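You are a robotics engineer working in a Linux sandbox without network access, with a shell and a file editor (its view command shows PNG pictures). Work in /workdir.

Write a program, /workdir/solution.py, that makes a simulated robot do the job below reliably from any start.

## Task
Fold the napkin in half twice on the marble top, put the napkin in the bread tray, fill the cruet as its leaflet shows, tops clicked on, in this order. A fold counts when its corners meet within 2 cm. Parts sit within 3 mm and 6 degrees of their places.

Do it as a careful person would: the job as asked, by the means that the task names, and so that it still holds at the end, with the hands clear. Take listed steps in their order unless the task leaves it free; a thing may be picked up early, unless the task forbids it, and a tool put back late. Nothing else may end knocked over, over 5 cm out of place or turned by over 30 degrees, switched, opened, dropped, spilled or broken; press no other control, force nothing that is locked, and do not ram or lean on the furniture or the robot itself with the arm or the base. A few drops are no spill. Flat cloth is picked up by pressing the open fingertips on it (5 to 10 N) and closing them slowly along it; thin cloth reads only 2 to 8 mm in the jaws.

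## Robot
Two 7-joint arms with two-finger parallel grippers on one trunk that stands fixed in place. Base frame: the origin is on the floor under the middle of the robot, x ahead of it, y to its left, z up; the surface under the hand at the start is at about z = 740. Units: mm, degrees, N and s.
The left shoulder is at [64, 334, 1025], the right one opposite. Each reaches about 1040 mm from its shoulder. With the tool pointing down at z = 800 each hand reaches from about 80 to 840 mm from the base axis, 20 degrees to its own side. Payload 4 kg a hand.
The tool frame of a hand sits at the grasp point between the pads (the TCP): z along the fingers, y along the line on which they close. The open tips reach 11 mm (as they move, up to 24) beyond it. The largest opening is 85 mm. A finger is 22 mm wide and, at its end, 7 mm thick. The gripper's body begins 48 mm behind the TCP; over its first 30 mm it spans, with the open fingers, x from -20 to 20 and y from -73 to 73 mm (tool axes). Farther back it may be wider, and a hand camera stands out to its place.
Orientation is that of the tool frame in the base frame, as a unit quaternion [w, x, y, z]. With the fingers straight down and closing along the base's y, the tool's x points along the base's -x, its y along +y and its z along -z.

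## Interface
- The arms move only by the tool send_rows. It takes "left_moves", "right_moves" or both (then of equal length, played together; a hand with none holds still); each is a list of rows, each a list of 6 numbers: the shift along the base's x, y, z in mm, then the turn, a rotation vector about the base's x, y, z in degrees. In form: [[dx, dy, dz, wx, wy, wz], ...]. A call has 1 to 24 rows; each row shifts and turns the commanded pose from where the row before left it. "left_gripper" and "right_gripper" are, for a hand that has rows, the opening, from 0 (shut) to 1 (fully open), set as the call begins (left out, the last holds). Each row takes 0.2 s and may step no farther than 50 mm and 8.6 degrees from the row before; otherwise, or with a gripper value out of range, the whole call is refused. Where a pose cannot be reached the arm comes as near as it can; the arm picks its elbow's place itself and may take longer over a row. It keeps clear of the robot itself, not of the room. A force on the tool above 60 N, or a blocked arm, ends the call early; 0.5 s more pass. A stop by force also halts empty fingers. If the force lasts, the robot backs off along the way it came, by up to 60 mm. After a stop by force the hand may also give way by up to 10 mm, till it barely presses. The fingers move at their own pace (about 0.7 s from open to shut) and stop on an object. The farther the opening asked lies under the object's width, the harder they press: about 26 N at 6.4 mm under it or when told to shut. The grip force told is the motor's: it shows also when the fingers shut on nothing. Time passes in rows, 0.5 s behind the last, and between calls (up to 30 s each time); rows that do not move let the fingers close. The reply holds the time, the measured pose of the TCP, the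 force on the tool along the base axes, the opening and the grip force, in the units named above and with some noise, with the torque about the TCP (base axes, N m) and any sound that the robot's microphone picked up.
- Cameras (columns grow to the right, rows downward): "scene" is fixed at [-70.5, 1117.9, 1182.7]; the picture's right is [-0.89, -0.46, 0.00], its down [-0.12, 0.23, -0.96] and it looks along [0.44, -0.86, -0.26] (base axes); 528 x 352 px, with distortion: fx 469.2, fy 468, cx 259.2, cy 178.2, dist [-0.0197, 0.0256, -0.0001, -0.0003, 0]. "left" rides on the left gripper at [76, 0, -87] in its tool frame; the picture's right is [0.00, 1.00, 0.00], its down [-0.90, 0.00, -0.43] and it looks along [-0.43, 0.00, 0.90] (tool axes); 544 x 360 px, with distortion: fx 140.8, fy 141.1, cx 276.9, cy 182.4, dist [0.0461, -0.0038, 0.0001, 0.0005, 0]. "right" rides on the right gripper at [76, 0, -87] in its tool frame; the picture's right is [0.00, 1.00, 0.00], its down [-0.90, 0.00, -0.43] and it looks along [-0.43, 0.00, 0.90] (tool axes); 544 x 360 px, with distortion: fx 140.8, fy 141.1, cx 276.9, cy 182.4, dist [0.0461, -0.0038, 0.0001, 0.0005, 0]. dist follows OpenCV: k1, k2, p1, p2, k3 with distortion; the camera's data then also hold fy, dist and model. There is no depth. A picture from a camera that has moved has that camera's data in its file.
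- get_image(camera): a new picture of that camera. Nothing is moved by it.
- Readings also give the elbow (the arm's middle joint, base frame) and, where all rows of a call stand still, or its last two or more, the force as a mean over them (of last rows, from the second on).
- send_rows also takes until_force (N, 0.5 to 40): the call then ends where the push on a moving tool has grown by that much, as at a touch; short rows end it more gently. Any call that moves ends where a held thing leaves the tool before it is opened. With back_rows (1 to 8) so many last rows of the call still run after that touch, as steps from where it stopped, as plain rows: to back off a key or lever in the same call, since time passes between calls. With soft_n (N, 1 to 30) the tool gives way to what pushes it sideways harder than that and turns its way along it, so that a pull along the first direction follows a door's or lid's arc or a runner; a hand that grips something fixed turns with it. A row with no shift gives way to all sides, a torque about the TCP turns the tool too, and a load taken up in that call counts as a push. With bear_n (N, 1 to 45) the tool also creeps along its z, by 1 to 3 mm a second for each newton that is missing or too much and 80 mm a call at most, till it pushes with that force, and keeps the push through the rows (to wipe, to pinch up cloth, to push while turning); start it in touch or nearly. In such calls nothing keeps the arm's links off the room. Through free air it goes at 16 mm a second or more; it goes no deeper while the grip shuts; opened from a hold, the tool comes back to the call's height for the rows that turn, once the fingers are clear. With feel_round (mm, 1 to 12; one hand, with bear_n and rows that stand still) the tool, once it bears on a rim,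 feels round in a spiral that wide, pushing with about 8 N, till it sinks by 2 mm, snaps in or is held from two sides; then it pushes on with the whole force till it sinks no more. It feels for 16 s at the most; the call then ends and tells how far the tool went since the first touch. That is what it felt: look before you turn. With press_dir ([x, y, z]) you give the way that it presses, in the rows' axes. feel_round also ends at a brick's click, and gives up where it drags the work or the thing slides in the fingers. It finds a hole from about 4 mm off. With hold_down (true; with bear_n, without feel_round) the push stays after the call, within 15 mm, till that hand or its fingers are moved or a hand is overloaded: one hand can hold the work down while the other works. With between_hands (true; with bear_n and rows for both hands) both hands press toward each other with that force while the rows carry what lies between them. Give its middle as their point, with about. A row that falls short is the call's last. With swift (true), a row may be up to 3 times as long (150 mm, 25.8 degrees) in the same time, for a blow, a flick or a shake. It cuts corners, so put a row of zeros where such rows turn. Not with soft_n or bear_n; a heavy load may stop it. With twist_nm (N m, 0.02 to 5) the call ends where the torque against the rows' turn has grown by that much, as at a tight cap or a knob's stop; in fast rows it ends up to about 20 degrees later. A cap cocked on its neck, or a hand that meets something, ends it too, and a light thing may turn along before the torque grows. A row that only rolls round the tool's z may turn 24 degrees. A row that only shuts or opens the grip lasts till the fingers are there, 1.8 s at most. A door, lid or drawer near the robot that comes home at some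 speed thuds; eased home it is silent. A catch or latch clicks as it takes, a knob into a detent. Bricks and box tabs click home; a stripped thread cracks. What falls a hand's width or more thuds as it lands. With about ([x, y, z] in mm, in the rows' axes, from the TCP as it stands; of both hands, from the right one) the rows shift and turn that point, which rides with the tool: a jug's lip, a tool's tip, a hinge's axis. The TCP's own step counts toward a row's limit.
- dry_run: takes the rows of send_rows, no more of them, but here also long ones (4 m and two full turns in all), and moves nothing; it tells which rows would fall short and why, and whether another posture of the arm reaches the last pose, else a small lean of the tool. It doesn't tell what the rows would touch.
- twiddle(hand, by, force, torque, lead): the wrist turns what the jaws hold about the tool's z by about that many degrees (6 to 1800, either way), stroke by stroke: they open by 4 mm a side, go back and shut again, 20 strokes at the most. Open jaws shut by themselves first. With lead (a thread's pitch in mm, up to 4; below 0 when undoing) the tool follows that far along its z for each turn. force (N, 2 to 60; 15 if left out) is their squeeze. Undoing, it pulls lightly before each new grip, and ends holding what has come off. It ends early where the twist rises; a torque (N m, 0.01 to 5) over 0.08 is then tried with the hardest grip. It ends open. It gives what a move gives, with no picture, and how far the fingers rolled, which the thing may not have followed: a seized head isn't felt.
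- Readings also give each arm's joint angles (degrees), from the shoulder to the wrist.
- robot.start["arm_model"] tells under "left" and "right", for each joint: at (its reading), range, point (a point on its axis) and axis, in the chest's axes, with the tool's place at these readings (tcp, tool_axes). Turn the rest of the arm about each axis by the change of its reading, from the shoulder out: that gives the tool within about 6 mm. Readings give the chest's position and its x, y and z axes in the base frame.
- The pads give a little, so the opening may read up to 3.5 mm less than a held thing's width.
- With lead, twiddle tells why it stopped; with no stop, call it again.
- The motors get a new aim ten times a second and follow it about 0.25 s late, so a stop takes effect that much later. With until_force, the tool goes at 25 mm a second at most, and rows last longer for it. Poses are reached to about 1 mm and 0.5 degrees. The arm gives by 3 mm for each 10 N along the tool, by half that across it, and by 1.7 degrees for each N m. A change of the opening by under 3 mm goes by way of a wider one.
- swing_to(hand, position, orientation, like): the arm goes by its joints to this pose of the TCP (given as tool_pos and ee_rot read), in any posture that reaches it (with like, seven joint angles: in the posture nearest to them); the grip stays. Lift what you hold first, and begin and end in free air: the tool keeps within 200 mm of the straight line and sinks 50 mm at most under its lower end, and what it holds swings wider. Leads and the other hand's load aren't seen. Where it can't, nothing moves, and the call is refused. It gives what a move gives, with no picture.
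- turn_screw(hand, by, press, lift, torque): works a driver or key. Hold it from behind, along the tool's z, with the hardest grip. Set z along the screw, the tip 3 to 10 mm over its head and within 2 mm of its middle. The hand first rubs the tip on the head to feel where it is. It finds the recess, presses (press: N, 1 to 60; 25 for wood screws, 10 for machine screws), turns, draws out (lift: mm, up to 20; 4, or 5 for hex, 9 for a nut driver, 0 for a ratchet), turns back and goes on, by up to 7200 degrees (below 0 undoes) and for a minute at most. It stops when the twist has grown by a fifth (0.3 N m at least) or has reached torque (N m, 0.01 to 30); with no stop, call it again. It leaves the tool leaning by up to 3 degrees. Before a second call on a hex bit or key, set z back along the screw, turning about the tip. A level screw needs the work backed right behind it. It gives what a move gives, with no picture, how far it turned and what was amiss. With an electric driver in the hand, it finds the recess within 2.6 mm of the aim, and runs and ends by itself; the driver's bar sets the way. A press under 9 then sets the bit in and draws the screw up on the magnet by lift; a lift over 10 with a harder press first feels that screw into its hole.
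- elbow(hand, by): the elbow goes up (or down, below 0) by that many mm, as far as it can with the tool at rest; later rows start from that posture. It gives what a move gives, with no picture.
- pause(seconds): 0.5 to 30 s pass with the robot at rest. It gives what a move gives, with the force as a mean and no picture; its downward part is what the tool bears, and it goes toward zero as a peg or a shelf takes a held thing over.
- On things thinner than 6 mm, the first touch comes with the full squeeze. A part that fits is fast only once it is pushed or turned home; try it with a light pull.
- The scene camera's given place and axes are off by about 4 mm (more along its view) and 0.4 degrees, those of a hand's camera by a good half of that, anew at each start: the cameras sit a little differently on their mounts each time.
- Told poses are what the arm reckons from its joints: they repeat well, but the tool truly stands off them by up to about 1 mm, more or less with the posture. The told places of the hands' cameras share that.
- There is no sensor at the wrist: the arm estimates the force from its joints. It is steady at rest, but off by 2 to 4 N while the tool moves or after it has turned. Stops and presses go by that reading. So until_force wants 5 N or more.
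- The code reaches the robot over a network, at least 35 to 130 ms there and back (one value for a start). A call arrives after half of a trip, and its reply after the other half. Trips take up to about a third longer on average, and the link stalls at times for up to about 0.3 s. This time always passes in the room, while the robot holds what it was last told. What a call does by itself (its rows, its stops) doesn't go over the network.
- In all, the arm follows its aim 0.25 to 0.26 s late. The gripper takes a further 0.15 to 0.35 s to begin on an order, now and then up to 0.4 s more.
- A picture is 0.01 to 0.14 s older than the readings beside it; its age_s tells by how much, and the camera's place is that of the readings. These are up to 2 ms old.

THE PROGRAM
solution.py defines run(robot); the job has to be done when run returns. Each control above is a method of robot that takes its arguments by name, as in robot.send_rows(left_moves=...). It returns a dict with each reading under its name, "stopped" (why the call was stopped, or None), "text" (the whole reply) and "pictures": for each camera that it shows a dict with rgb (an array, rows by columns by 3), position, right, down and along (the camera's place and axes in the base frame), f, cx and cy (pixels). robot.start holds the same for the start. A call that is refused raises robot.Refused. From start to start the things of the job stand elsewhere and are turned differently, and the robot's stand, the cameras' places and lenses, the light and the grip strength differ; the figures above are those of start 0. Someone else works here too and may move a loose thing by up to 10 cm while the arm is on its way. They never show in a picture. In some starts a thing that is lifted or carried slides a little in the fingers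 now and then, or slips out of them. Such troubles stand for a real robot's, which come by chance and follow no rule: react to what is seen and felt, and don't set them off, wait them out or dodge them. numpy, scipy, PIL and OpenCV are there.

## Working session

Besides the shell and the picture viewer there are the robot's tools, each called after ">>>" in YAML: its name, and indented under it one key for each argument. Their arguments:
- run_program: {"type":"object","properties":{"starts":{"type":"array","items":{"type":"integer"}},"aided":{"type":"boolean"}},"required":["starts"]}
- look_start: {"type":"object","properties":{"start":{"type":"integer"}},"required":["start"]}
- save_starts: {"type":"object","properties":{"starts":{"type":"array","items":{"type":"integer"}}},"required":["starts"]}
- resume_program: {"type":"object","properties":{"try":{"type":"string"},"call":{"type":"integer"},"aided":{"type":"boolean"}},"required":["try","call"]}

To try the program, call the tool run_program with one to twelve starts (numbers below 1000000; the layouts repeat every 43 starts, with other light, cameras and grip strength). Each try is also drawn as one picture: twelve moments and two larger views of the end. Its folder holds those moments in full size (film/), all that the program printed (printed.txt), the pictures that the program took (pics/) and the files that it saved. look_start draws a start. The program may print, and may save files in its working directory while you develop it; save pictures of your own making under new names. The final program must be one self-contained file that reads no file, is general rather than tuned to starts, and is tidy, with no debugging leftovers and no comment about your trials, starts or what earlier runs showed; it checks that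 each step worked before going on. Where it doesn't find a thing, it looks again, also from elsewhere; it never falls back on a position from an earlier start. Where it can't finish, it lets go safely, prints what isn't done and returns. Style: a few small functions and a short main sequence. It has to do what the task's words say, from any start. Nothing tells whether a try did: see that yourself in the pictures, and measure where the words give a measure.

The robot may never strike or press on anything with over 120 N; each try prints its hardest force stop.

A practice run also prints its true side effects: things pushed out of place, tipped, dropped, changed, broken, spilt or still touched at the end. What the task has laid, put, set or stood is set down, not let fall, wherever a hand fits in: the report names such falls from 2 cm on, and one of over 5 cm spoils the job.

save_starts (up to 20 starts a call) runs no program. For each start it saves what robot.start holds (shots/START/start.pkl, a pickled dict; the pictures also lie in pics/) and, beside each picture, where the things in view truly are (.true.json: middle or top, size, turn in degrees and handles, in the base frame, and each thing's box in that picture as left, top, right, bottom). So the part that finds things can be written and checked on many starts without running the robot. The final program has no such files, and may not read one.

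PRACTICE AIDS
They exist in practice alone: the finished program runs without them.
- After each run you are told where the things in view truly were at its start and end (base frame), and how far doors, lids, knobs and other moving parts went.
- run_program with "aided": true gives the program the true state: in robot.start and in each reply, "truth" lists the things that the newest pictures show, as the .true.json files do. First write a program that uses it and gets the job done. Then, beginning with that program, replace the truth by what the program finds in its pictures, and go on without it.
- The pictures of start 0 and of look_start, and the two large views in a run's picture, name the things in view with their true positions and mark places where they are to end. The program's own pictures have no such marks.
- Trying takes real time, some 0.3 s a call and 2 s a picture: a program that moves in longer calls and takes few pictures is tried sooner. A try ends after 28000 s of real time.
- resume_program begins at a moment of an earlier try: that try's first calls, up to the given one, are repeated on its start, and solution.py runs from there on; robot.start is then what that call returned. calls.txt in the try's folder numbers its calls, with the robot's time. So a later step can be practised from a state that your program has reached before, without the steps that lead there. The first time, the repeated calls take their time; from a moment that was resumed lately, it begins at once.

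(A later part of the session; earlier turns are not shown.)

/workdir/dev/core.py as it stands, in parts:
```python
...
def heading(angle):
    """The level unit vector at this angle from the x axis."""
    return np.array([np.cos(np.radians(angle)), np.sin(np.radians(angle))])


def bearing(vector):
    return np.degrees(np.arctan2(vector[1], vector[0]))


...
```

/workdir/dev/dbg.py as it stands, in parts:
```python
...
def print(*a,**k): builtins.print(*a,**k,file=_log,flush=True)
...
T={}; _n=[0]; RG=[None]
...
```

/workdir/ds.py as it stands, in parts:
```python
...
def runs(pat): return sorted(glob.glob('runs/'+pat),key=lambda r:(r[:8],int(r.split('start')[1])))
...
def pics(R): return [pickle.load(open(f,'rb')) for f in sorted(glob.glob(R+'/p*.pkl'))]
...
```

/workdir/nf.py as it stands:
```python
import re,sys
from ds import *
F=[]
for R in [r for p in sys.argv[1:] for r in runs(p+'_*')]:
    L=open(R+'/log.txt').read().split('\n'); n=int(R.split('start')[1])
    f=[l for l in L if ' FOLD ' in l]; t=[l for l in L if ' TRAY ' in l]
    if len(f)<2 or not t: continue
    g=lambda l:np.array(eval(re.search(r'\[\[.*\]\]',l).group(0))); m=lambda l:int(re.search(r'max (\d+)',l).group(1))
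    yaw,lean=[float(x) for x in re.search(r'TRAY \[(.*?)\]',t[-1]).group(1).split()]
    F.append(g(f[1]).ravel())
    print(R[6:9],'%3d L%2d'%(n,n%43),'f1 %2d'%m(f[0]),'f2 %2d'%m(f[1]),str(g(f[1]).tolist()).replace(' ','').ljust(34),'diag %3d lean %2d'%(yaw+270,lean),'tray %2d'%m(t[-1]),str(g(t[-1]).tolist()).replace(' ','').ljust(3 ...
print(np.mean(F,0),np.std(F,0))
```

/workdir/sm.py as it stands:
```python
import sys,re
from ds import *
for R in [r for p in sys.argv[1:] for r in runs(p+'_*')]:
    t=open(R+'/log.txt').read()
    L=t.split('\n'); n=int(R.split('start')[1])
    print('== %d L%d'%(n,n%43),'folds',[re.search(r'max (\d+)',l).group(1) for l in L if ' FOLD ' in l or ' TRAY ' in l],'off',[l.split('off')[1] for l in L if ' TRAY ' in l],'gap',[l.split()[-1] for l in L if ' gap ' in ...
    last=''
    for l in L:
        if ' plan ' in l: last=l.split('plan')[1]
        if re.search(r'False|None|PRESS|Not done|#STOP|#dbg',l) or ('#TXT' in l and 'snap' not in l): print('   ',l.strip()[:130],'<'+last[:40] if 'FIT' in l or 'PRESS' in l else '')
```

>>> run_program:
  starts: [20,76,77,78,79,83,85,161]
  aided: true

```text
start 20: the program ran to its end; ended at 593 s after 331 calls; force stops 0; side effects: none; picture: runs/045_start20/film.png
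truly, at the start (base frame, mm): napkin middle [635.0, 28.0, 741.0], its own corners [[495.0, 179.0, 741.0], [477.0, -103.0, 741.0], [774.0, -130.0, 741.0], [792.0, 167.0, 741.0]], 100% lying open; marble top top [743.0, -15.0, 740.0], turned -90.0 degrees; tray top [532.0, 331.0, 745.0], turned -89.0 degrees; cruet stand middle [746.0, -369.0, 751.0], turned -39.0 degrees; oil bottle middle [516.0, -263.0, 791.0], turned 169.0 degrees; salt shaker middle [587.0, -187.0, 775.0], turned 48.0 degrees; chilli pot middle [435.0, -377.0, 767.0], turned 97.0 degrees; cheese pot middle [602.0, -431.0, 767.0], turned -87.0 degrees; bottle cap middle [800.0, -150.0, 748.0], turned 3.0 degrees; shaker top middle [512.0, -439.0, 749.0], turned 43.0 degrees; chilli pot lid middle [591.0, -330.0, 747.0], turned -104.0 degrees; cheese pot lid middle [512.0, -370.0, 747.0], turned 178.0 degrees; bread tray middle [532.0, 331.0, 757.0], turned -89.0 degrees
truly, at the end (base frame, mm): napkin middle [541.0, 344.0, 748.0], its own corners [[613.0, 272.0, 749.0], [610.0, 276.0, 747.0], [611.0, 278.0, 746.0], [612.0, 278.0, 755.0]], 25% lying open; marble top top [743.0, -15.0, 740.0], turned -90.0 degrees; tray top [532.0, 331.0, 745.0], turned -89.0 degrees; cruet stand middle [747.0, -368.0, 751.0], turned -39.0 degrees; oil bottle middle [742.0, -321.0, 797.0], turned 156.0 degrees; salt shaker middle [794.0, -363.0, 781.0], turned 36.0 degrees; chilli pot middle [700.0, -372.0, 773.0], turned 54.0 degrees; cheese pot middle [754.0, -414.0, 773.0], turned -63.0 degrees; bottle cap middle [742.0, -321.0, 845.0], turned -5.0 degrees; shaker top middle [794.0, -363.0, 817.0], turned 91.0 degrees; chilli pot lid middle [700.0, -372.0, 799.0], turned -128.0 degrees; cheese pot lid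 middle [754.0, -414.0, 799.0], turned -130.0 degrees; bread tray middle [532.0, 331.0, 757.0], turned -89.0 degrees; label middle [688.0, 548.0, 816.0], turned -90.0 degrees; label feeder middle [741.0, 548.0, 777.0], turned -90.0 degrees
truly, parts that move: mailer right inner wall turns from 90 (shut) to 0 (open) degrees: 0 at the start, 0 to 0 on the way, 0 at the end; mailer right wall top turns from 90 (shut) to 0 (open) degrees: 0 at the start, 0 to 0 on the way, 0 at the end

start 76: the program ran to its end; ended at 389 s after 258 calls; force stops 0; side effects: none; picture: runs/045_start76/film.png
truly, at the start (base frame, mm): napkin middle [542.0, 28.0, 741.0], its own corners [[376.0, 149.0, 741.0], [413.0, -132.0, 741.0], [709.0, -101.0, 741.0], [669.0, 194.0, 741.0]], 100% lying open; marble top top [593.0, -15.0, 740.0], turned -90.0 degrees; tray top [404.0, 331.0, 745.0], turned -80.0 degrees; cruet stand middle [585.0, -296.0, 751.0], turned 39.0 degrees; oil bottle middle [356.0, -345.0, 791.0], turned -79.0 degrees; salt shaker middle [433.0, -351.0, 775.0], turned 23.0 degrees; chilli pot middle [437.0, -184.0, 767.0], turned 83.0 degrees; cheese pot middle [493.0, -446.0, 767.0], turned 2.0 degrees; bottle cap middle [321.0, -215.0, 748.0], turned -152.0 degrees; shaker top middle [413.0, -250.0, 749.0], turned 102.0 degrees; chilli pot lid middle [347.0, -415.0, 747.0], turned 177.0 degrees; cheese pot lid middle [345.0, -277.0, 747.0], turned 17.0 degrees; cruet leaflet middle [816.0, -225.0, 873.0], turned -91.0 degrees
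truly, at the end (base frame, mm): napkin middle [419.0, 348.0, 747.0], its own corners [[504.0, 293.0, 748.0], [503.0, 294.0, 746.0], [504.0, 295.0, 746.0], [503.0, 297.0, 750.0]], 26% lying open; marble top top [593.0, -15.0, 740.0], turned -90.0 degrees; tray top [404.0, 331.0, 745.0], turned -80.0 degrees; cruet stand middle [585.0, -297.0, 751.0], turned 39.0 degrees; oil bottle middle [356.0, -345.0, 791.0], turned -79.0 degrees; salt shaker middle [493.0, -411.0, 760.0], turned 46.0 degrees; chilli pot middle [581.0, -344.0, 773.0], turned 80.0 degrees; cheese pot middle [632.0, -303.0, 773.0], turned -55.0 degrees; bottle cap middle [321.0, -215.0, 748.0], turned -152.0 degrees; shaker top middle [413.0, -250.0, 749.0], turned 102.0 degrees; chilli pot lid middle [347.0, -415.0, 747.0], turned 177.0 degrees; cheese pot lid middle [345.0, -277.0, 747.0], turned 17.0 degrees; bread tray middle [404.0, 331.0, 757.0], turned -80.0 degrees; label middle [538.0, 548.0, 816.0], turned -90.0 degrees; label feeder middle [591.0, 548.0, 777.0], turned -90.0 degrees
truly, parts that move: mailer right inner wall turns from 90 (shut) to 0 (open) degrees: 0 at the start, 0 to 0 on the way, 0 at the end; mailer right wall top turns from 90 (shut) to 0 (open) degrees: 0 at the start, 0 to 0 on the way, 0 at the end

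start 77: the program ran to its end; ended at 730 s after 453 calls; force stops 0; side effects: none; picture: runs/045_start77/film.png
truly, at the start (base frame, mm): napkin middle [615.0, -20.0, 741.0], its own corners [[472.0, 128.0, 741.0], [460.0, -155.0, 741.0], [757.0, -176.0, 741.0], [769.0, 121.0, 741.0]], 99% lying open; marble top top [693.0, -65.0, 740.0], turned -90.0 degrees; tray top [528.0, 251.0, 745.0], turned -99.0 degrees; cruet stand middle [686.0, -351.0, 751.0], turned -89.0 degrees; oil bottle middle [572.0, -223.0, 791.0], turned -58.0 degrees; salt shaker middle [390.0, -229.0, 775.0], turned 136.0 degrees; chilli pot middle [553.0, -323.0, 767.0], turned -80.0 degrees; cheese pot middle [517.0, -394.0, 767.0], turned -55.0 degrees; bottle cap middle [493.0, -308.0, 748.0], turned -26.0 degrees; shaker top middle [431.0, -343.0, 749.0], turned -161.0 degrees; chilli pot lid middle [687.0, -226.0, 747.0], turned 161.0 degrees; cheese pot lid middle [692.0, -487.0, 747.0], turned -38.0 degrees; bread tray middle [528.0, 251.0, 757.0], turned -99.0 degrees
truly, at the end (base frame, mm): napkin middle [551.0, 283.0, 748.0], its own corners [[618.0, 208.0, 748.0], [618.0, 211.0, 747.0], [618.0, 210.0, 746.0], [618.0, 211.0, 750.0]], 26% lying open; marble top top [693.0, -65.0, 740.0], turned -90.0 degrees; tray top [531.0, 270.0, 745.0], turned -98.0 degrees; cruet stand middle [686.0, -351.0, 751.0], turned -89.0 degrees; oil bottle middle [719.0, -318.0, 797.0], turned -43.0 degrees; salt shaker middle [720.0, -382.0, 781.0], turned 118.0 degrees; chilli pot middle [652.0, -320.0, 773.0], turned -52.0 degrees; cheese pot middle [653.0, -385.0, 773.0], turned -33.0 degrees; bottle cap middle [719.0, -318.0, 845.0], turned 7.0 degrees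; shaker top middle [720.0, -382.0, 817.0], turned 127.0 degrees; chilli pot lid middle [652.0, -320.0, 799.0], turned 148.0 degrees; cheese pot lid middle [653.0, -385.0, 799.0], turned -80.0 degrees; bread tray middle [531.0, 270.0, 757.0], turned -98.0 degrees; label middle [638.0, 498.0, 816.0], turned -90.0 degrees; mailer right inner wall middle [505.0, 574.0, 741.0], turned to 0.0 degrees (shut 90.0, open 0.0); label feeder middle [691.0, 498.0, 777.0], turned -90.0 degrees
truly, parts that move: mailer right inner wall turns from 90 (shut) to 0 (open) degrees: 0 at the start, 0 to 0 on the way, 0 at the end

start 78: the program ran to its end; ended at 551 s after 307 calls; force stops 0; side effects: none; picture: runs/045_start78/film.png
truly, at the start (base frame, mm): napkin middle [623.0, 32.0, 741.0], its own corners [[458.0, 154.0, 741.0], [493.0, -127.0, 741.0], [789.0, -98.0, 741.0], [752.0, 197.0, 741.0]], 100% lying open; marble top top [743.0, -15.0, 740.0], turned -90.0 degrees; tray top [737.0, 362.0, 745.0], turned -95.0 degrees; cruet stand middle [780.0, -278.0, 751.0], turned -24.0 degrees; oil bottle middle [634.0, -231.0, 791.0], turned -42.0 degrees; salt shaker middle [463.0, -404.0, 775.0], turned -148.0 degrees; chilli pot middle [580.0, -349.0, 767.0], turned -130.0 degrees; cheese pot middle [439.0, -238.0, 767.0], turned 6.0 degrees; bottle cap middle [564.0, -159.0, 748.0], turned -172.0 degrees; shaker top middle [556.0, -435.0, 749.0], turned 87.0 degrees; chilli pot lid middle [557.0, -270.0, 747.0], turned -40.0 degrees; cheese pot lid middle [679.0, -407.0, 747.0], turned -165.0 degrees
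truly, at the end (base frame, mm): napkin middle [745.0, 366.0, 748.0], its own corners [[662.0, 308.0, 748.0], [666.0, 310.0, 747.0], [665.0, 310.0, 746.0], [665.0, 305.0, 752.0]], 25% lying open; marble top top [743.0, -15.0, 740.0], turned -90.0 degrees; tray top [737.0, 362.0, 745.0], turned -95.0 degrees; cruet stand middle [780.0, -278.0, 751.0], turned -24.0 degrees; oil bottle middle [764.0, -234.0, 797.0], turned 168.0 degrees; salt shaker middle [823.0, -260.0, 781.0], turned -34.0 degrees; chilli pot middle [736.0, -295.0, 773.0], turned -133.0 degrees; cheese pot middle [797.0, -320.0, 773.0], turned -7.0 degrees; bottle cap middle [764.0, -234.0, 845.0], turned 34.0 degrees; shaker top middle [823.0, -260.0, 817.0], turned 138.0 degrees; chilli pot lid middle [736.0, -295.0, 799.0], turned -48.0 degrees; cheese pot lid middle [797.0, -320.0, 799.0], turned -153.0 degrees; bread tray middle [737.0, 362.0, 757.0], turned -95.0 degrees; label middle [688.0, 548.0, 816.0], turned -90.0 degrees; mailer right inner wall middle [555.0, 624.0, 741.0], turned to 0.0 degrees (shut 90.0, open 0.0); label feeder middle [741.0, 548.0, 777.0], turned -90.0 degrees
truly, parts that move: mailer right inner wall turns from 90 (shut) to 0 (open) degrees: 0 at the start, 0 to 0 on the way, 0 at the end; mailer right lid wing turns from 90 (shut) to 0 (open) degrees: 0 at the start, 0 to 0 on the way, 0 at the end

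start 79: the program ran to its end; ended at 532 s after 314 calls; force stops 0; side effects: none; picture: runs/045_start79/film.png
truly, at the start (base frame, mm): napkin middle [628.0, 27.0, 741.0], its own corners [[466.0, 153.0, 741.0], [493.0, -128.0, 741.0], [790.0, -108.0, 741.0], [761.0, 189.0, 741.0]], 100% lying open; marble top top [693.0, -15.0, 740.0], turned -90.0 degrees; tray top [533.0, 319.0, 745.0], turned -120.0 degrees; cruet stand middle [671.0, -278.0, 751.0], turned 160.0 degrees; oil bottle middle [505.0, -210.0, 791.0], turned -128.0 degrees; salt shaker middle [677.0, -408.0, 775.0], turned -31.0 degrees; chilli pot middle [407.0, -180.0, 767.0], turned 85.0 degrees; cheese pot middle [524.0, -336.0, 767.0], turned 103.0 degrees; bottle cap middle [569.0, -157.0, 748.0], turned -170.0 degrees; shaker top middle [429.0, -302.0, 749.0], turned -57.0 degrees; chilli pot lid middle [419.0, -387.0, 747.0], turned -144.0 degrees; cheese pot lid middle [529.0, -427.0, 747.0], turned 96.0 degrees; bread tray middle [533.0, 319.0, 757.0], turned -120.0 degrees
truly, at the end (base frame, mm): napkin middle [554.0, 343.0, 748.0], its own corners [[583.0, 247.0, 748.0], [581.0, 247.0, 746.0], [582.0, 247.0, 746.0], [586.0, 250.0, 750.0]], 26% lying open; marble top top [693.0, -15.0, 740.0], turned -90.0 degrees; tray top [544.0, 341.0, 745.0], turned -120.0 degrees; cruet stand middle [671.0, -278.0, 751.0], turned 160.0 degrees; oil bottle middle [691.0, -320.0, 797.0], turned -127.0 degrees; salt shaker middle [630.0, -298.0, 781.0], turned -3.0 degrees; chilli pot middle [714.0, -257.0, 773.0], turned 91.0 degrees; cheese pot middle [650.0, -236.0, 773.0], turned 104.0 degrees; bottle cap middle [691.0, -320.0, 845.0], turned -175.0 degrees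; shaker top middle [629.0, -298.0, 817.0], turned -53.0 degrees; chilli pot lid middle [714.0, -257.0, 799.0], turned -131.0 degrees; cheese pot lid middle [650.0, -236.0, 799.0], turned 82.0 degrees; bread tray middle [544.0, 341.0, 757.0], turned -120.0 degrees; label middle [638.0, 548.0, 816.0], turned -90.0 degrees; label feeder middle [691.0, 548.0, 777.0], turned -90.0 degrees; mailer right inner wall middle [505.0, 624.0, 741.0], turned to 0.0 degrees (shut 90.0, open 0.0)
truly, parts that move: mailer right inner wall turns from 90 (shut) to 0 (open) degrees: 0 at the start, 0 to 0 on the way, 0 at the end

start 83: the program ran to its end; ended at 363 s after 237 calls; force stops 0; side effects: none; picture: runs/045_start83/film.png
truly, at the start (base frame, mm): napkin middle [689.0, 36.0, 741.0], its own corners [[539.0, 177.0, 741.0], [541.0, -107.0, 741.0], [839.0, -113.0, 741.0], [836.0, 185.0, 741.0]], 97% lying open; marble top top [743.0, -15.0, 740.0], turned -90.0 degrees; tray top [631.0, 293.0, 745.0], turned -86.0 degrees; cruet stand middle [726.0, -307.0, 751.0], turned -82.0 degrees; oil bottle middle [665.0, -442.0, 791.0], turned -66.0 degrees; salt shaker middle [549.0, -395.0, 775.0], turned 156.0 degrees; chilli pot middle [623.0, -180.0, 767.0], turned -27.0 degrees; cheese pot middle [778.0, -174.0, 767.0], turned -34.0 degrees; bottle cap middle [527.0, -317.0, 748.0], turned 6.0 degrees; shaker top middle [513.0, -237.0, 749.0], turned -28.0 degrees; chilli pot lid middle [453.0, -319.0, 747.0], turned -118.0 degrees; cheese pot lid middle [446.0, -421.0, 747.0], turned -170.0 degrees; bread tray middle [631.0, 293.0, 757.0], turned -86.0 degrees
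truly, at the end (base frame, mm): napkin middle [689.0, 36.0, 741.0], its own corners [[539.0, 177.0, 741.0], [541.0, -107.0, 741.0], [839.0, -113.0, 741.0], [836.0, 185.0, 741.0]], 97% lying open; marble top top [743.0, -15.0, 740.0], turned -90.0 degrees; tray top [631.0, 293.0, 745.0], turned -86.0 degrees; cruet stand middle [726.0, -307.0, 751.0], turned -82.0 degrees; oil bottle middle [665.0, -442.0, 791.0], turned -66.0 degrees; salt shaker middle [549.0, -395.0, 775.0], turned 156.0 degrees; chilli pot middle [624.0, -196.0, 767.0], turned -28.0 degrees; cheese pot middle [594.0, -265.0, 767.0], turned -18.0 degrees; bottle cap middle [527.0, -317.0, 748.0], turned 6.0 degrees; shaker top middle [513.0, -237.0, 749.0], turned -28.0 degrees; chilli pot lid middle [453.0, -319.0, 747.0], turned -118.0 degrees; cheese pot lid middle [446.0, -421.0, 747.0], turned -170.0 degrees; bread tray middle [631.0, 293.0, 757.0], turned -86.0 degrees; cruet leaflet middle [956.0, -128.0, 873.0], turned -92.0 degrees; label middle [688.0, 548.0, 816.0], turned -90.0 degrees; mailer right inner wall middle [555.0, 624.0, 741.0], turned to 0.0 degrees (shut 90.0, open 0.0)
truly, parts that move: mailer right inner wall turns from 90 (shut) to 0 (open) degrees: 0 at the start, 0 to 0 on the way, 0 at the end

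start 85: the program ran to its end; ended at 709 s after 428 calls; force stops 0; side effects: none; picture: runs/045_start85/film.png
truly, at the start (base frame, mm): napkin middle [534.0, 6.0, 741.0], its own corners [[373.0, 134.0, 741.0], [398.0, -148.0, 741.0], [695.0, -130.0, 741.0], [669.0, 166.0, 741.0]], 100% lying open; marble top top [643.0, -15.0, 740.0], turned -90.0 degrees; tray top [493.0, 309.0, 745.0], turned -97.0 degrees; cruet stand middle [656.0, -323.0, 751.0], turned -97.0 degrees; oil bottle middle [531.0, -285.0, 791.0], turned 107.0 degrees; salt shaker middle [518.0, -194.0, 775.0], turned -74.0 degrees; chilli pot middle [358.0, -172.0, 767.0], turned 60.0 degrees; cheese pot middle [343.0, -319.0, 767.0], turned -156.0 degrees; bottle cap middle [445.0, -455.0, 748.0], turned -56.0 degrees; shaker top middle [643.0, -435.0, 749.0], turned -7.0 degrees; chilli pot lid middle [627.0, -185.0, 747.0], turned 91.0 degrees; cheese pot lid middle [492.0, -390.0, 747.0], turned -89.0 degrees; bread tray middle [493.0, 309.0, 757.0], turned -97.0 degrees
truly, at the end (base frame, mm): napkin middle [513.0, 320.0, 748.0], its own corners [[572.0, 238.0, 748.0], [579.0, 247.0, 747.0], [580.0, 246.0, 746.0], [571.0, 242.0, 750.0]], 26% lying open; marble top top [643.0, -15.0, 740.0], turned -90.0 degrees; tray top [493.0, 309.0, 745.0], turned -97.0 degrees; cruet stand middle [658.0, -325.0, 751.0], turned -97.0 degrees; oil bottle middle [695.0, -297.0, 797.0], turned 113.0 degrees; salt shaker middle [688.0, -362.0, 781.0], turned -39.0 degrees; chilli pot middle [630.0, -287.0, 773.0], turned 97.0 degrees; cheese pot middle [622.0, -355.0, 773.0], turned -142.0 degrees; bottle cap middle [695.0, -297.0, 846.0], turned -71.0 degrees;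 shaker top middle [688.0, -362.0, 817.0], turned -153.0 degrees; chilli pot lid middle [630.0, -287.0, 799.0], turned 96.0 degrees; cheese pot lid middle [622.0, -355.0, 799.0], turned -84.0 degrees; bread tray middle [493.0, 309.0, 757.0], turned -97.0 degrees; label feeder middle [641.0, 548.0, 777.0], turned -90.0 degrees; cruet leaflet middle [854.0, -242.0, 873.0], turned -92.0 degrees
truly, parts that move: mailer right inner wall turns from 90 (shut) to 0 (open) degrees: 0 at the start, 0 to 0 on the way, 0 at the end; mailer right wall top turns from 90 (shut) to 0 (open) degrees: 0 at the start, 0 to 0 on the way, 0 at the end

start 161: the program ran to its end; ended at 617 s after 382 calls; force stops 0; side effects: none; picture: runs/045_start161/film.png
truly, at the start (base frame, mm): napkin middle [534.0, 5.0, 741.0], its own corners [[368.0, 126.0, 741.0], [405.0, -155.0, 741.0], [701.0, -124.0, 741.0], [661.0, 171.0, 741.0]], 100% lying open; marble top top [593.0, -15.0, 740.0], turned -90.0 degrees; tray top [499.0, 291.0, 745.0], turned -95.0 degrees; cruet stand middle [574.0, -372.0, 751.0], turned 108.0 degrees; oil bottle middle [302.0, -117.0, 791.0], turned 70.0 degrees; salt shaker middle [386.0, -202.0, 775.0], turned -71.0 degrees; chilli pot middle [350.0, -279.0, 767.0], turned -133.0 degrees; cheese pot middle [457.0, -203.0, 767.0], turned -128.0 degrees; bottle cap middle [592.0, -250.0, 748.0], turned 78.0 degrees; shaker top middle [297.0, -374.0, 749.0], turned 69.0 degrees; chilli pot lid middle [426.0, -329.0, 747.0], turned -27.0 degrees; cheese pot lid middle [452.0, -400.0, 747.0], turned 83.0 degrees; bread tray middle [499.0, 291.0, 757.0], turned -95.0 degrees
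truly, at the end (base frame, mm): napkin middle [513.0, 316.0, 748.0], its own corners [[577.0, 238.0, 748.0], [581.0, 246.0, 747.0], [584.0, 246.0, 746.0], [574.0, 240.0, 749.0]], 26% lying open; marble top top [593.0, -15.0, 740.0], turned -90.0 degrees; tray top [500.0, 300.0, 745.0], turned -94.0 degrees; cruet stand middle [574.0, -372.0, 751.0], turned 108.0 degrees; oil bottle middle [554.0, -414.0, 797.0], turned 103.0 degrees; salt shaker middle [533.0, -352.0, 781.0], turned -69.0 degrees; chilli pot middle [616.0, -392.0, 773.0], turned -78.0 degrees; cheese pot middle [593.0, -331.0, 773.0], turned -128.0 degrees; bottle cap middle [554.0, -414.0, 845.0], turned 114.0 degrees; shaker top middle [533.0, -352.0, 817.0], turned 102.0 degrees; chilli pot lid middle [616.0, -392.0, 799.0], turned 6.0 degrees; cheese pot lid middle [593.0, -331.0, 799.0], turned 88.0 degrees; bread tray middle [500.0, 300.0, 757.0], turned -94.0 degrees; label middle [538.0, 548.0, 816.0], turned -90.0 degrees; label feeder middle [591.0, 548.0, 777.0], turned -90.0 degrees; mailer right inner wall middle [405.0, 624.0, 741.0], turned to 0.0 degrees (shut 90.0, open 0.0)
truly, parts that move: mailer right inner wall turns from 90 (shut) to 0 (open) degrees: 0 at the start, 0 to 0 on the way, 0 at the end; mailer right wall top turns from 90 (shut) to 0 (open) degrees: 0 at the start, 0 to 0 on the way, 0 at the end
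```

```bash
cd /workdir; python3 sm.py 045 | grep -v "tool went" | cut -c1-150 | head -70; python3 nf.py 045
```

```text
== 20 L20 folds ['4', '11', '9'] off [' [ 9. 13.]'] gap ['48'] pins 3 snaps 4 surveys 4
    587 p70 PRESS True [836.0, 853.0] 0 < bottle cap (15, -150, -159) room 31 21
== 76 L33 folds ['3', '6', '5'] off [' [15. 17.]'] gap ['71'] pins 3 snaps 0 surveys 9
    294 p44 FIT salt shaker False < salt shaker (0, -152, -226) room 26 21
    Not done: filling the cruet (the salt shaker is not in its place) 
== 77 L34 folds ['4', '7', '4'] off [' [20. 13.]'] gap ['13', '33'] pins 3 snaps 4 surveys 5
    620 p74 insert False [ 3.  -2.  11.5] true [-3.2 -0.5 22.7] 0 
    636 p74 FIT bottle cap False < bottle cap (0, -151, -128) room 59 22
    726 p83 PRESS True [836.0, 853.0] 0 < bottle cap (0, -151, -128) room 61 22
== 78 L35 folds ['5', '6', '7'] off [' [8. 4.]'] gap ['66'] pins 3 snaps 4 surveys 3
    433 p55 PRESS True [792.0, 806.0] 0 < chilli pot lid (0, -152, -156) room 36 
== 79 L36 folds ['3', '10', '7'] off [' [10.  2.]'] gap ['15', '37'] pins 3 snaps 4 surveys 3
    427 p58 PRESS True [792.0, 806.0] 0 < chilli pot lid (0, -168, -153) room 9 1
    529 p64 PRESS True [836.0, 853.0] 0 < bottle cap (0, -150, -158) room 30 21
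== 83 L40 folds [] off [] gap [] pins 0 snaps 0 surveys 8
    Not done: folding the napkin, putting it in the tray, filling the cruet (the napkin is not clear) 
== 85 L42 folds ['4', '13', '11'] off [' [20. 11.]'] gap ['41'] pins 3 snaps 3 surveys 7
    pin salt shaker 0.07 None 
    126 p25 pick None 56.4 true [-38.   26.6 111.3] 0 
    pin oil bottle 0.22 None 
    383 p65 pick None 56.4 true [ -0.5   0.1 136.1] 0 
    386 p65 FIT oil bottle False < oil bottle (0, -149, -146) room 25 13
    519 p80 insert False [6.2 1.8 5.8] true [-1.2  1.3 21.1] 11 
    535 p80 FIT chilli pot lid False < chilli pot lid (0, -150, -140) room 31 
    705 p95 PRESS True [837.0, 854.0] 0 < bottle cap (-22, -92, -101) room 18 23
== 161 L32 folds ['2', '8', '12'] off [' [13. 16.]'] gap ['27', '35'] pins 3 snaps 4 surveys 4
    551 p60 insert False [ 4.5 -2.1 13.8] true [ 4.8  0.4 23.5] 1 
    568 p60 FIT bottle cap False < bottle cap (0, -130, -89) room 20 19
45_  20 L20 f1  4 f2 11 [[0,2,1],[3,-4,4],[-2,5,10]]       diag 128 lean  0 tray  9 [[-1,-2,1],[3,-6,3],[1,0,9]]          [ 9. 13.]
45_  76 L33 f1  3 f2  6 [[-1,2,1],[4,1,1],[4,3,4]]         diag 138 lean  0 tray  5 [[-1,-1,0],[0,-2,2],[-1,2,4]]         [15. 17.]
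45_  77 L34 f1  4 f2  7 [[-1,3,1],[4,0,2],[3,4,5]]         diag 120 lean  0 tray  4 [[0,1,1],[0,-2,2],[0,1,4]]            [20. 13.]
45_  78 L35 f1  5 f2  6 [[-1,3,1],[3,-2,2],[1,0,5]]        diag  41 lean 10 tray  7 [[0,1,1],[2,-3,2],[5,0,6]]            [8. 4.]
45_  79 L36 f1  3 f2 10 [[-2,2,1],[1,2,3],[4,9,5]]         diag 102 lean  0 tray  7 [[-1,-1,0],[1,1,2],[2,5,4]]           [10.  2.]
45_  85 L42 f1  4 f2 13 [[0,1,1],[-5,-12,3],[-10,-5,6]]    diag 120 lean  0 tray 11 [[-1,1,1],[-6,-10,2],[-8,-6,4]]       [20. 11.]
45_ 161 L32 f1  2 f2  8 [[-1,1,1],[-1,-7,2],[-4,-4,3]]     diag 123 lean  0 tray 12 [[-3,-1,1],[-5,-9,2],[-9,-8,3]]       [13. 16.]
[-0.9  2.   1.   1.3 -3.1  2.4 -0.6  1.7  5.4] [0.6 0.8 0.  3.1 4.6 0.9 4.8 4.7 2.1]
```

```bash
cd /workdir && sed -n '/plan salt/,$p' runs/045_start76/log.txt | cut -c1-150 | head -14; awk '$1>278 && $1<296' runs/045_start76/trace.txt | cut -c1-100; echo; cut -c1-140 runs/045_start83/log.txt | grep -v "pin \|cal" | head -24
cat > t15.py <<'E'
import re,sys
from ds import *
for R in [r for p in sys.argv[1:] for r in runs(p+'_*')]:
    L=open(R+'/log.txt').read().split('\n')
    t=[l for l in L if ' TRAY ' in l]; r=[l for l in L if ' RELOOK ' in l]
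    if not t: continue
    P=pics(R); v,T,h,c=P[int(r[-1].split()[1][1:])-1]
    yaw=float(re.search(r'TRAY \[(.*?)\]',t[-1]).group(1).split()[0])
    tt=T['tray']['yaw']; diag=(yaw+270-tt)//90*90+45+tt
    y=bearing(v['tool'][1].as_matrix()[:,1])-90; lag=(y+270-diag+180)%360-180
    off=np.array([float(x) for x in t[-1].split('off')[1].strip(' []').split()])
    T2=P[int(t[-1].split()[1][1:])][1]; C=np.array(T2['napkin']['own_corners'])[2]; m=np.array(T2['napkin']['centre'])
    print(R[5:],'diag %3d lag %3d along %3d left %3d'%(diag,lag,off@heading(diag),off@heading(diag+90)),'dir %3d'%((bearing(m-C)-diag+180)%360-180),'top',T2['napkin']['top_z'],r[-1].split('RELOOK')[1])
E
python3 t15.py 041 045
```

```text
279 p42 plan salt shaker (0, -152, -226) room 26 21
     pin salt shaker 0.66 (array([-0.6, -0.4]), array([ 0.4, -0.4]))
     pin salt shaker 0.70 (array([ 0.8, -0.3]), array([ 1.2, -0.8]))
292 p44 pick [ 0.1  0.  52.3] 0.0 true [ 24.7  81.8 207.9] 86
294 p44 LEFT salt shaker [493.0, -411.0, 760.0] [733.0, 787.0] 90
294 p44 FIT salt shaker False
305 p50 survey ['salt shaker', '1.5', '0.7', '1.6', '0.5', '2.2'] stand 1.1
319 p56 survey ['salt shaker', '1.5', '0.7', '1.6', '0.5', '1.1'] stand 1.1
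336 p62 survey ['salt shaker', '1.5', '0.7', '1.8', '0.5', '1.1'] stand 1.1
350 p68 survey ['salt shaker', '0.0', '0.7', '1.8', '0.5', '1.1'] stand 1.1
367 p74 survey ['salt shaker', '1.5', '0.7', '1.8', '0.5', '1.1'] stand 1.1
384 p80 survey ['salt shaker', '1.5', '0.7', '1.8', '0.5', '1.1'] stand 1.1
Not done: filling the cruet (the salt shaker is not in its place)
279.0 send_ r 4 {} [ 580.4 -343.9  934.9] [-150.9    0. ] F [ 0.   0.1 -1. ] E [ 293 -334 1374] J [ 
280.9 send_ r 4 {'right_gripper': 0.6588235294117647} [ 434.  -351.2  935.1] [-152.    0.] F [0.3 0.
282.4 send_ r 4 {} [ 433.  -351.7  859.7] [-152.    0.] F [-0.8  0.1 -1.4] E [ 231 -340 1408] J [ -1
283.8 send_ r 4 {'until_force': 12} [ 433.3 -351.6  844.1] [-152.    0.] F [1.7 0.6 3.6] E [ 242 -34
284.8 send_ r 1 {} [ 434.2 -352.2  844.5] [-152.    0.] F [0.9 1.1 2.6] E [ 242 -340 1402] J [ -1  2
287.6 send_ r 11 {'until_force': 12} [ 434.  -351.6  792.3] [-152.    0.] F [ 0.1 -0.8  0.1] E [ 287
289.6 send_ r 4 {'right_gripper': 0.0} [ 433.9 -351.6  792. ] [-152.    0.] F [ 1.1 -0.8 -0.7] E [ 2
291.0 send_ r 4 {} [ 434.3 -352.   860.2] [-152.    0.] F [-0.9  0.3 -2.2] E [ 231 -341 1408] J [ -2
292.4 send_ r 4 {} [ 433.7 -351.9  936. ] [-152.    0.] F [ 0.1 -0.7 -2.3] E [ 178 -339 1428] J [ -1
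294.4 send_ r 3 {'right_gripper': 0.6588235294117647} [ 433.8 -351.8  935.6] [-152.    0.] F [ 0.2 -

 48 p12 survey ['2.5', '0.7', '2.7', '2.5', '2.5', '2.5', '2.2', '1.1'] stand 2.7
 48 p12 survey ['2.5', '0.7', '2.7', '2.5', '2.5', '2.5', '2.2', '1.1'] stand 2.7
 67 p13 overview right sides [295.6 279.  295.6 292.5] turn 0.2
 67 p13 plan cheese pot (8, -167, -151) room 17 24
 82 p15 pick [-3.6  0.  42.3] 40.0 true [-5.4  1.1 42.9] 0
 92 p15 lower True 9 [-0.1 -0.1  0.5] [0.0, -1.1, -0.4] true [-5.   0.8 42.6] 0
 96 p15 LEFT cheese pot [704.0, -186.0, 767.0] [740.0, 794.0] 0
109 p21 survey ['2.1', '0.7', '2.7', '2.5', '2.5', '2.9', '2.2', '1.1'] stand 2.7
119 p22 overview right sides [295.6 279.  295.6 294. ] turn 0.3
119 p22 plan cheese pot (0, -151, -152) room 27 26
134 p24 pick [ 0.7  0.  40.9] 40.0 true [-1.1  1.  40.5] 0
144 p24 lower True 9 [ 0.1 -0.1 -0. ] [0.8, 0.0, -0.1] true [-0.5 -0.1 40.9] 0
148 p24 LEFT cheese pot [594.0, -265.0, 767.0] [740.0, 794.0] 0
157 p30 survey ['1.8', '2.1', '3.5', '2.5', '2.5', '2.9', '2.2', '1.1'] stand 2.7
167 p31 overview right sides [295.6 279.3 295.8 294.1] turn 0.4
167 p31 plan chilli pot (0, -149, -151) room 30 26
183 p33 pick [-1.2  0.  40.7] 39.2 true [-3.7  0.6 40.6] 0
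193 p33 lower True 9 [ 0.3 -0.3  0.3] [1.2, -0.1, -1.3] true [-2.9  0.5 41. ] 0
197 p33 LEFT chilli pot [704.0, -186.0, 767.0] [740.0, 794.0] 0
206 p39 survey ['1.8', '2.1', '2.7', '2.5', '3.8', '2.5', '2.2', '1.1'] stand 2.7
216 p40 overview right sides [295.6 279.3 295.6 292.6] turn 0.4
216 p40 plan chilli pot (0, -151, -150) room 27 27
230 p42 pick [-1.4  0.  40.5] 39.2 true [-3.9  1.  40.8] 0
240 p42 lower True 9 [-0.5  0.6  5.7] [0.0, -1.1, -0.8] true [-3.8  1.1 46.2] 0
041_start20 diag 136 lag -60 along  -1 left -23 dir   5 top 768.0  0.08 [ 61.5 169. ]
041_start22 diag 138 lag -63 along   4 left -10 dir  -1 top 774.0  0.09 [ 56. 168.]
041_start24 diag 153 lag -87 along  -2 left   6 dir -15 top 760.0  0.02 [150. 122.]
041_start28 diag 144 lag -61 along   5 left  -8 dir  -6 top 771.0  0.07 [ 33.5 163. ]
041_start29 diag  47 lag  41 along   4 left  -6 dir   9 top 769.0  0.28 [0.5 1. ]
041_start30 diag 128 lag -69 along   2 left  -3 dir -10 top 768.0  0.06 [217.5 152. ]
041_start31 diag 131 lag -43 along   5 left -16 dir   1 top 771.0  0.13 [ 11. 104.]
041_start32 diag 131 lag -65 along   0 left   8 dir -15 top 773.0  0.08 [122. 177.]
045_start20 diag 136 lag -58 along   2 left -15 dir   0 top 761.0  0.08 [ 61.5 167. ]
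045_start76 diag 145 lag -60 along  -2 left -22 dir   3 top 760.0  0.07 [ 29.5 169. ]
045_start77 diag 127 lag -54 along  -1 left -23 dir   5 top 767.0  0.06 [ 14.5 102. ]
045_start78 diag  40 lag  21 along   8 left  -2 dir  -5 top 772.0  0.38 [-0.5 -2. ]
045_start79 diag 105 lag -18 along   0 left -10 dir   1 top 760.0  0.28 [1. 1.]
045_start85 diag 128 lag -57 along  -3 left -22 dir   4 top 763.0  0.04 [  5. 111.]
045_start161 diag 131 lag -63 along   3 left -20 dir   4 top 766.0  0.04 [ 63.5 194. ]
```

```bash
cd /workdir && sed -n '/plan bottle cap/,$p' runs/045_start85/log.txt | cut -c1-150; awk '$1>668' runs/045_start85/trace.txt | sed 's/E \[.*\] g/g/' | cut -c1-190; for s in 77 161; do sed -n '/plan bottle cap/,$p' runs/045_start$s/log.txt | cut -c1-130 | grep -v "LEFT\|survey\|TXT"; done
```

```text
629 p92 plan bottle cap (-22, -92, -101) room 18 23
     pin bottle cap 0.47 (array([ 0.2, -1.6]), array([ 0.2, -0.1]))
     pin bottle cap 0.35 (array([0.9, 0. ]), array([ 1.1, -0. ]))
649 p94 pick [ 4.3  0.  27.8] 24.4 true [ 4.3  0.6 28.1] 0
     pin oil bottle 0.94 (array([ 2.6, -3. ]), array([ 0.8, -0.1]))
651 p95 sight true [ 4.6 -0.5 27.2] 0
657 p95 lower True 6 [ 0.   0.5 11.7] [0.0, 1.3, 1.7] true [ 4.1  0.2 28.1] 0
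  #TXT 691.2 the right tool went since the first touch: [-0.5, -0.2, 0.0]
691 p95 insert True [-0.9 -0.7  0.8] true [ 3.9  0.1 27.2] 0
694 p95 LEFT bottle cap [694.0, -297.0, 846.0] [837.0, 854.0] 0
704 p95 lower True 30 [4.4 1.9 0.5] [-2.2, -1.4, 4.5] true [ 5.6 -2.3 41.2] 10
705 p95 PRESS True [837.0, 854.0] 0
705 p95 FIT bottle cap True
668.5 send_ r 1 {} [ 694.2 -290.8  879. ] [-100.8  -22.1] F [-0.5  0.1  0.3] g 24.4 
670.2 send_ r 10 {'until_force': 6} [ 694.9 -290.4  875.2] [-100.8  -22.1] F [0.8 1.  2. ] g 24.4 stopped in row 5 (right hand): the force on the tool changed by as much as was asked; the co
671.0 send_ r 1 {} [ 694.1 -290.7  879. ] [-100.9  -22.1] F [-1.3  1.3  0.1] g 24.4 
671.8 send_ r 1 {} [ 694.9 -291.9  878.4] [-100.9  -22.1] F [-0.3  2.1 -0.3] g 24.4 
674.0 send_ r 10 {'until_force': 6} [ 695.1 -291.3  864.5] [-100.9  -22.1] F [ 1.  -1.   3.6] g 24.4 stopped in row 8 (right hand): the force on the tool changed by as much as was asked; the
691.2 send_ r 2 {'feel_round': 4, 'bear_n': 22, 'press_dir': [0, 0, -1]} [ 695.  -291.6  864.2] [-100.9  -22.1] F [ 0.5 -0.4  7.1] g 24.4 
692.8 send_ r 3 {'right_gripper': 0.47058823529411764} [ 692.7 -292.3  858.2] [-99.9 -21.8] F [ 1.2 -1.7 -0.6] g 40.3 
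693.6 send_ r 1 {} [ 692.7 -292.2  858.3] [-99.9 -21.8] F [ 1.3 -1.9  0. ] g 40.3 
694.9 send_ r 3 {} [ 692.7 -291.9  929. ] [-99.9 -21.8] F [-0.2 -2.2 -0.6] g 40.3 
696.7 send_ r 3 {'right_gripper': 0.0} [ 692.8 -292.1  929. ] [-99.9 -21.8] F [-0.1 -1.1  0.1] g 0.0 
697.9 send_ r 2 {} [ 693.8 -288.8  900.3] [-99.9 -21.8] F [0.8 0.2 1.1] g 0.0 
698.6 send_ r 1 {'until_force': 12} [ 693.9 -288.9  900.6] [-99.9 -21.8] F [ 0.1 -1.  -0.4] g 0.0 
699.6 send_ r 2 {} [ 696.6 -289.   899.7] [-99.9 -21.8] F [-1.   0.  -0.1] g 0.0 
704.6 send_ r 22 {'until_force': 30} [ 700.5 -286.4  878.9] [-99.9 -21.8] F [-2.2 -1.4  4.5] g 0.0 stopped in row 22 (right hand): the force on the tool changed by as much as was asked; the 
705.6 send_ r 2 {} [ 700.4 -286.8  896.3] [-101.2  -21.8] F [ 0.3 -0.1 -2.4] g 0.0 
706.4 send_ r 1 {} [ 700.5 -286.4  931.3] [-101.2  -21.8] F [ 0.4 -1.3 -0.7] g 0.0 
709.3 send_ r 7 {} [ 450.9 -300.1  998.4] [-90.   0.] F [ 0.2 -1.5 -1.5] g 0.0 
521 p71 plan bottle cap (0, -151, -128) room 59 22
     pin bottle cap 0.66 (array([-0. , -0.2]), array([-1. , -0.2]))
     pin bottle cap 0.51 (array([1., 0.]), array([-0.1, -0.2]))
538 p73 pick [-3.1  0.  22.7] 24.4 true [-3.2  0.1 23.4] 1
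     pin oil bottle 0.94 (array([-0.9,  0.6]), array([-0.6, -0.2]))
540 p74 sight true [-2.1 -0.4 23.9] 0
545 p74 lower True 6 [ 0.4 -0.2 12.8] [1.5, 2.2, 1.8] true [-2.7 -0.1 24. ] 1
620 p74 insert False [ 3.  -2.  11.5] true [-3.2 -0.5 22.7] 0
632 p74 lower True 9 [-0.5  0.4  1.5] [-1.0, 2.1, 1.3] true [-3.3 -0.8 22.7] 1
636 p74 FIT bottle cap False
647 p80 plan bottle cap (0, -151, -128) room 61 22
     pin bottle cap 0.60 (array([-0.3, -1.1]), array([-0.8, -0.6]))
     pin bottle cap 0.51 (array([0.8, 0.1]), array([-0. , -0.5]))
665 p82 pick [-0.8 -0.  24.4] 23.6 true [-0.9 -0.3 24.5] 1
     pin oil bottle 0.95 (array([-0. , -0.4]), array([-0.7, -0.3]))
668 p83 sight true [-0.2 -0.7 24.8] 0
674 p83 lower True 6 [ 0.6  0.5 12.1] [0.0, 0.1, 1.6] true [-0.1 -0.5 24. ] 0
712 p83 insert True [ 1.1 -0.4  0.9] true [-0.4 -0.7 23.8] 0
725 p83 lower True 30 [ 4.6 -0.9  1.7] [0.1, -1.8, 2.8] true [ 0.9 -0.8 41.2] 2
726 p83 PRESS True [836.0, 853.0] 0
726 p83 FIT bottle cap True
455 p57 plan bottle cap (0, -130, -89) room 20 19
     pin bottle cap 0.69 (array([-1. , -0.7]), array([-1.5, -0.2]))
     pin bottle cap 0.57 (array([ 1.1, -0.8]), array([-0.4, -1. ]))
470 p59 pick [ 4.7 -0.  22.2] 24.6 true [ 4.1  0.1 23.5] 0
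     pin oil bottle 0.94 (array([-0.2, -1. ]), array([-0.9, -0.1]))
472 p60 sight true [ 5.   0.3 23.7] 0
477 p60 lower True 6 [ 0.5 -0.4 13.8] [1.8, 1.8, 1.6] true [ 4.1  0.4 23.5] 0
551 p60 insert False [ 4.5 -2.1 13.8] true [ 4.8  0.4 23.5] 1
564 p60 lower True 9 [-0.1 -0.2  1.8] [1.8, 0.5, 1.1] true [ 4.8  0.7 23.5] 1
568 p60 FIT bottle cap False
578 p66 plan bottle cap (0, -125, -89) room 23 19
     pin bottle cap 0.72 (array([ 0.4, -0.1]), array([-1.6,  0.4]))
     pin bottle cap 0.57 (array([ 0.9, -1. ]), array([-0.7, -0.5]))
596 p68 pick [ 0.2  0.  24.9] 24.2 true [ 0.9  0.9 24.7] 0
     pin oil bottle 0.95 (array([ 0.8, -1.1]), array([-0.9, -0.2]))
598 p69 sight true [ 1.3  0.5 24.8] 1
605 p69 lower True 6 [ 0.3 -0.3  1.5] [2.4, 0.3, 2.4] true [ 0.7 -0.3 24.9] 1
611 p69 insert True [ 1.  -1.5  0. ] true [ 0.9 -0.  24.4] 1
615 p69 FIT bottle cap True
```

```bash
cd /workdir && cat > t16.py <<'E'
import re,sys
from ds import *
for R in [r for p in sys.argv[2:] for r in runs(p+'_*')]:
    L=open(R+'/log.txt').read().split('\n'); TR=open(R+'/trace.txt').read().split('\n')[:-1]
    name=''
    for i,l in enumerate(L):
        if ' plan ' in l: name=l.split('plan ')[1]
        if ' insert ' in l and sys.argv[1] in name:
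            j=max(k for k in range(i) if ' sight ' in L[k]); t0=float(L[j].split()[0]); t1=float(l.split()[0])+1
            pr=[np.array([float(x) for x in re.search(r'\} \[(.*?)\]',q).group(1).split()]) for q in TR if t0<float(q.split()[0])<t1 and "'until_force': 6}" in q]
            pins=[re.findall(r'array\(\[(.*?)\]',q)[-1].replace(' ','') for q in L[j-5:j] if ' pin ' in q and 'array' in q]
            print(R[6:].replace('_start',' '),name.split(')')[0][-18:].split('(')[1].replace(' ',''),l.split()[3],'n',len(pr),'last',(pr[-1]-pr[0]).round(1),'pins',pins[-2:],'snap' if any('snap' in q for q in L[j:i]) else '')
            if len(pr)>12 and sys.argv[1]=='cap': print('      ',' '.join('%.1f,%.1f'%tuple((p-pr[0])[:2]) for p in pr))
E
python3 t16.py cap 034 035 041 045
```

```text
34 8 -8,-148,-313 True n 6 last [ -1.3  -1.1 -10.4] pins ['1.1,-0.8', '0.1,1.3'] 
34 9 0,-152,-131 True n 1 last [0. 0. 0.] pins ['-1.5,-1.1', '-1.5,1.'] 
34 10 0,-151,-156 True n 7 last [  0.6  -0.9 -10.8] pins ['0.5,0.5', '0.1,1.1'] 
34 15 8,-152,-165 True n 3 last [  0.7   1.9 -10.4] pins ['1.2,-0.7', '0.8,-0.8'] 
35 7 0,-150,-132 True n 1 last [0. 0. 0.] pins ['1.4,0.4', '1.,-0.'] 
35 11 0,-150,-151 True n 7 last [  1.2  -0.5 -10.7] pins ['-0.4,-0.1', '-0.5,0.5'] snap
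35 18 0,-174,-131 False n 19 last [ 2.6 -0.9 -0.1] pins ['0.6,-0.8', '1.1,0.1'] 
       0.0,0.0 1.8,0.1 0.4,0.9 -0.3,1.8 -2.1,-0.1 -0.1,-1.2 0.7,-1.7 2.8,0.3 2.0,1.4 1.8,1.8 -0.2,3.1 -1.4,2.5 -2.5,1.6 -2.6,-0.6 -2.3,-0.8 -2.1,-2.9 0.8,-2.7 0.9,-2.7 2.6,-0.9
35 18 0,-174,-131 True n 4 last [ -0.8   1.5 -10.7] pins ['1.,-0.7', '0.6,-0.6'] snap
35 19 15,-148,-151 True n 7 last [  0.7  -0.9 -10.6] pins ['-0.1,-0.7', '-1.,1.'] 
35 26 -15,-180,-148 True n 6 last [ -0.9  -1.  -11. ] pins ['1.3,0.2', '0.3,0.6'] snap
35 27 0,-148,-149 True n 11 last [  0.    2.7 -10.6] pins ['1.3,-1.', '0.7,-1.'] 
35 38 0,-150,-139 True n 4 last [ -1.2   1.3 -10.7] pins ['1.,-0.4', '1.3,-0.5'] 
35 41 0,-151,-148 True n 1 last [0. 0. 0.] pins ['1.1,-1.', '-0.3,0.2'] 
41 22 -8,-148,-308 True n 2 last [  1.6  -0.2 -10. ] pins ['0.4,-0.5', '-0.6,0.'] snap
41 24 0,-151,-148 True n 1 last [0. 0. 0.] pins ['0.4,1.', '1.,0.6'] 
41 28 0,-149,-152 True n 1 last [0. 0. 0.] pins ['1.5,0.5', '0.5,2.1'] snap
41 29 0,-89,-128 True n 1 last [0. 0. 0.] pins ['-0.2,0.6', '-0.4,0.3'] 
41 30 0,-152,-150 True n 3 last [  1.1   1.1 -10.5] pins ['2.,-0.6', '0.1,-0.7'] snap
41 31 0,-193,-141 True n 7 last [  0.7  -0.7 -10.5] pins ['-0.2,-0.2', '0.4,0.4'] 
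41 32 0,-130,-104 True n 1 last [0. 0. 0.] pins ['-0.,1.5', '-0.7,1.2'] 
45 20 15,-150,-159 True n 1 last [0. 0. 0.] pins ['0.1,0.6', '0.5,0.4'] 
45 77 0,-151,-128 False n 19 last [ 2.1 -1.5 -0.1] pins ['-0.1,-0.2', '-0.6,-0.2'] 
       0.0,0.0 1.5,-0.2 1.1,1.5 -0.9,1.5 -1.6,-0.4 -0.5,-1.1 1.1,-1.0 2.1,-0.3 2.5,1.2 1.7,2.4 0.2,3.0 -1.7,2.0 -2.6,2.0 -2.3,-0.2 -2.7,-1.3 -1.1,-2.4 -0.2,-2.6 1.5,-3.0 2.1,-1.5
45 77 0,-151,-128 True n 7 last [  0.6  -0.9 -11. ] pins ['-0.,-0.5', '-0.7,-0.3'] 
45 78 -8,-150,-306 True n 5 last [ -1.3  -0.5 -10.7] pins ['1.1,0.5', '-0.4,-0.5'] snap
45 79 0,-150,-158 True n 2 last [  1.7  -0.3 -10.3] pins ['0.8,0.3', '0.1,1.2'] 
45 85 -22,-92,-101 True n 6 last [ -1.   -1.  -10.6] pins ['1.1,-0.', '0.8,-0.1'] 
45 161 0,-130,-89 False n 19 last [ 2.5 -1.8  0. ] pins ['-0.4,-1.', '-0.9,-0.1'] 
       0.0,0.0 1.5,0.1 0.6,1.4 0.0,1.1 -2.0,0.0 -0.8,-1.6 0.5,-1.1 3.1,0.0 2.0,1.8 1.8,2.4 0.0,2.2 -1.8,2.5 -2.1,1.7 -2.8,-0.1 -3.1,-1.2 -0.7,-2.7 0.0,-2.6 0.8,-2.3 2.5,-1.8
45 161 0,-125,-89 True n 1 last [0. 0. 0.] pins ['-0.7,-0.5', '-0.9,-0.2'] snap
```

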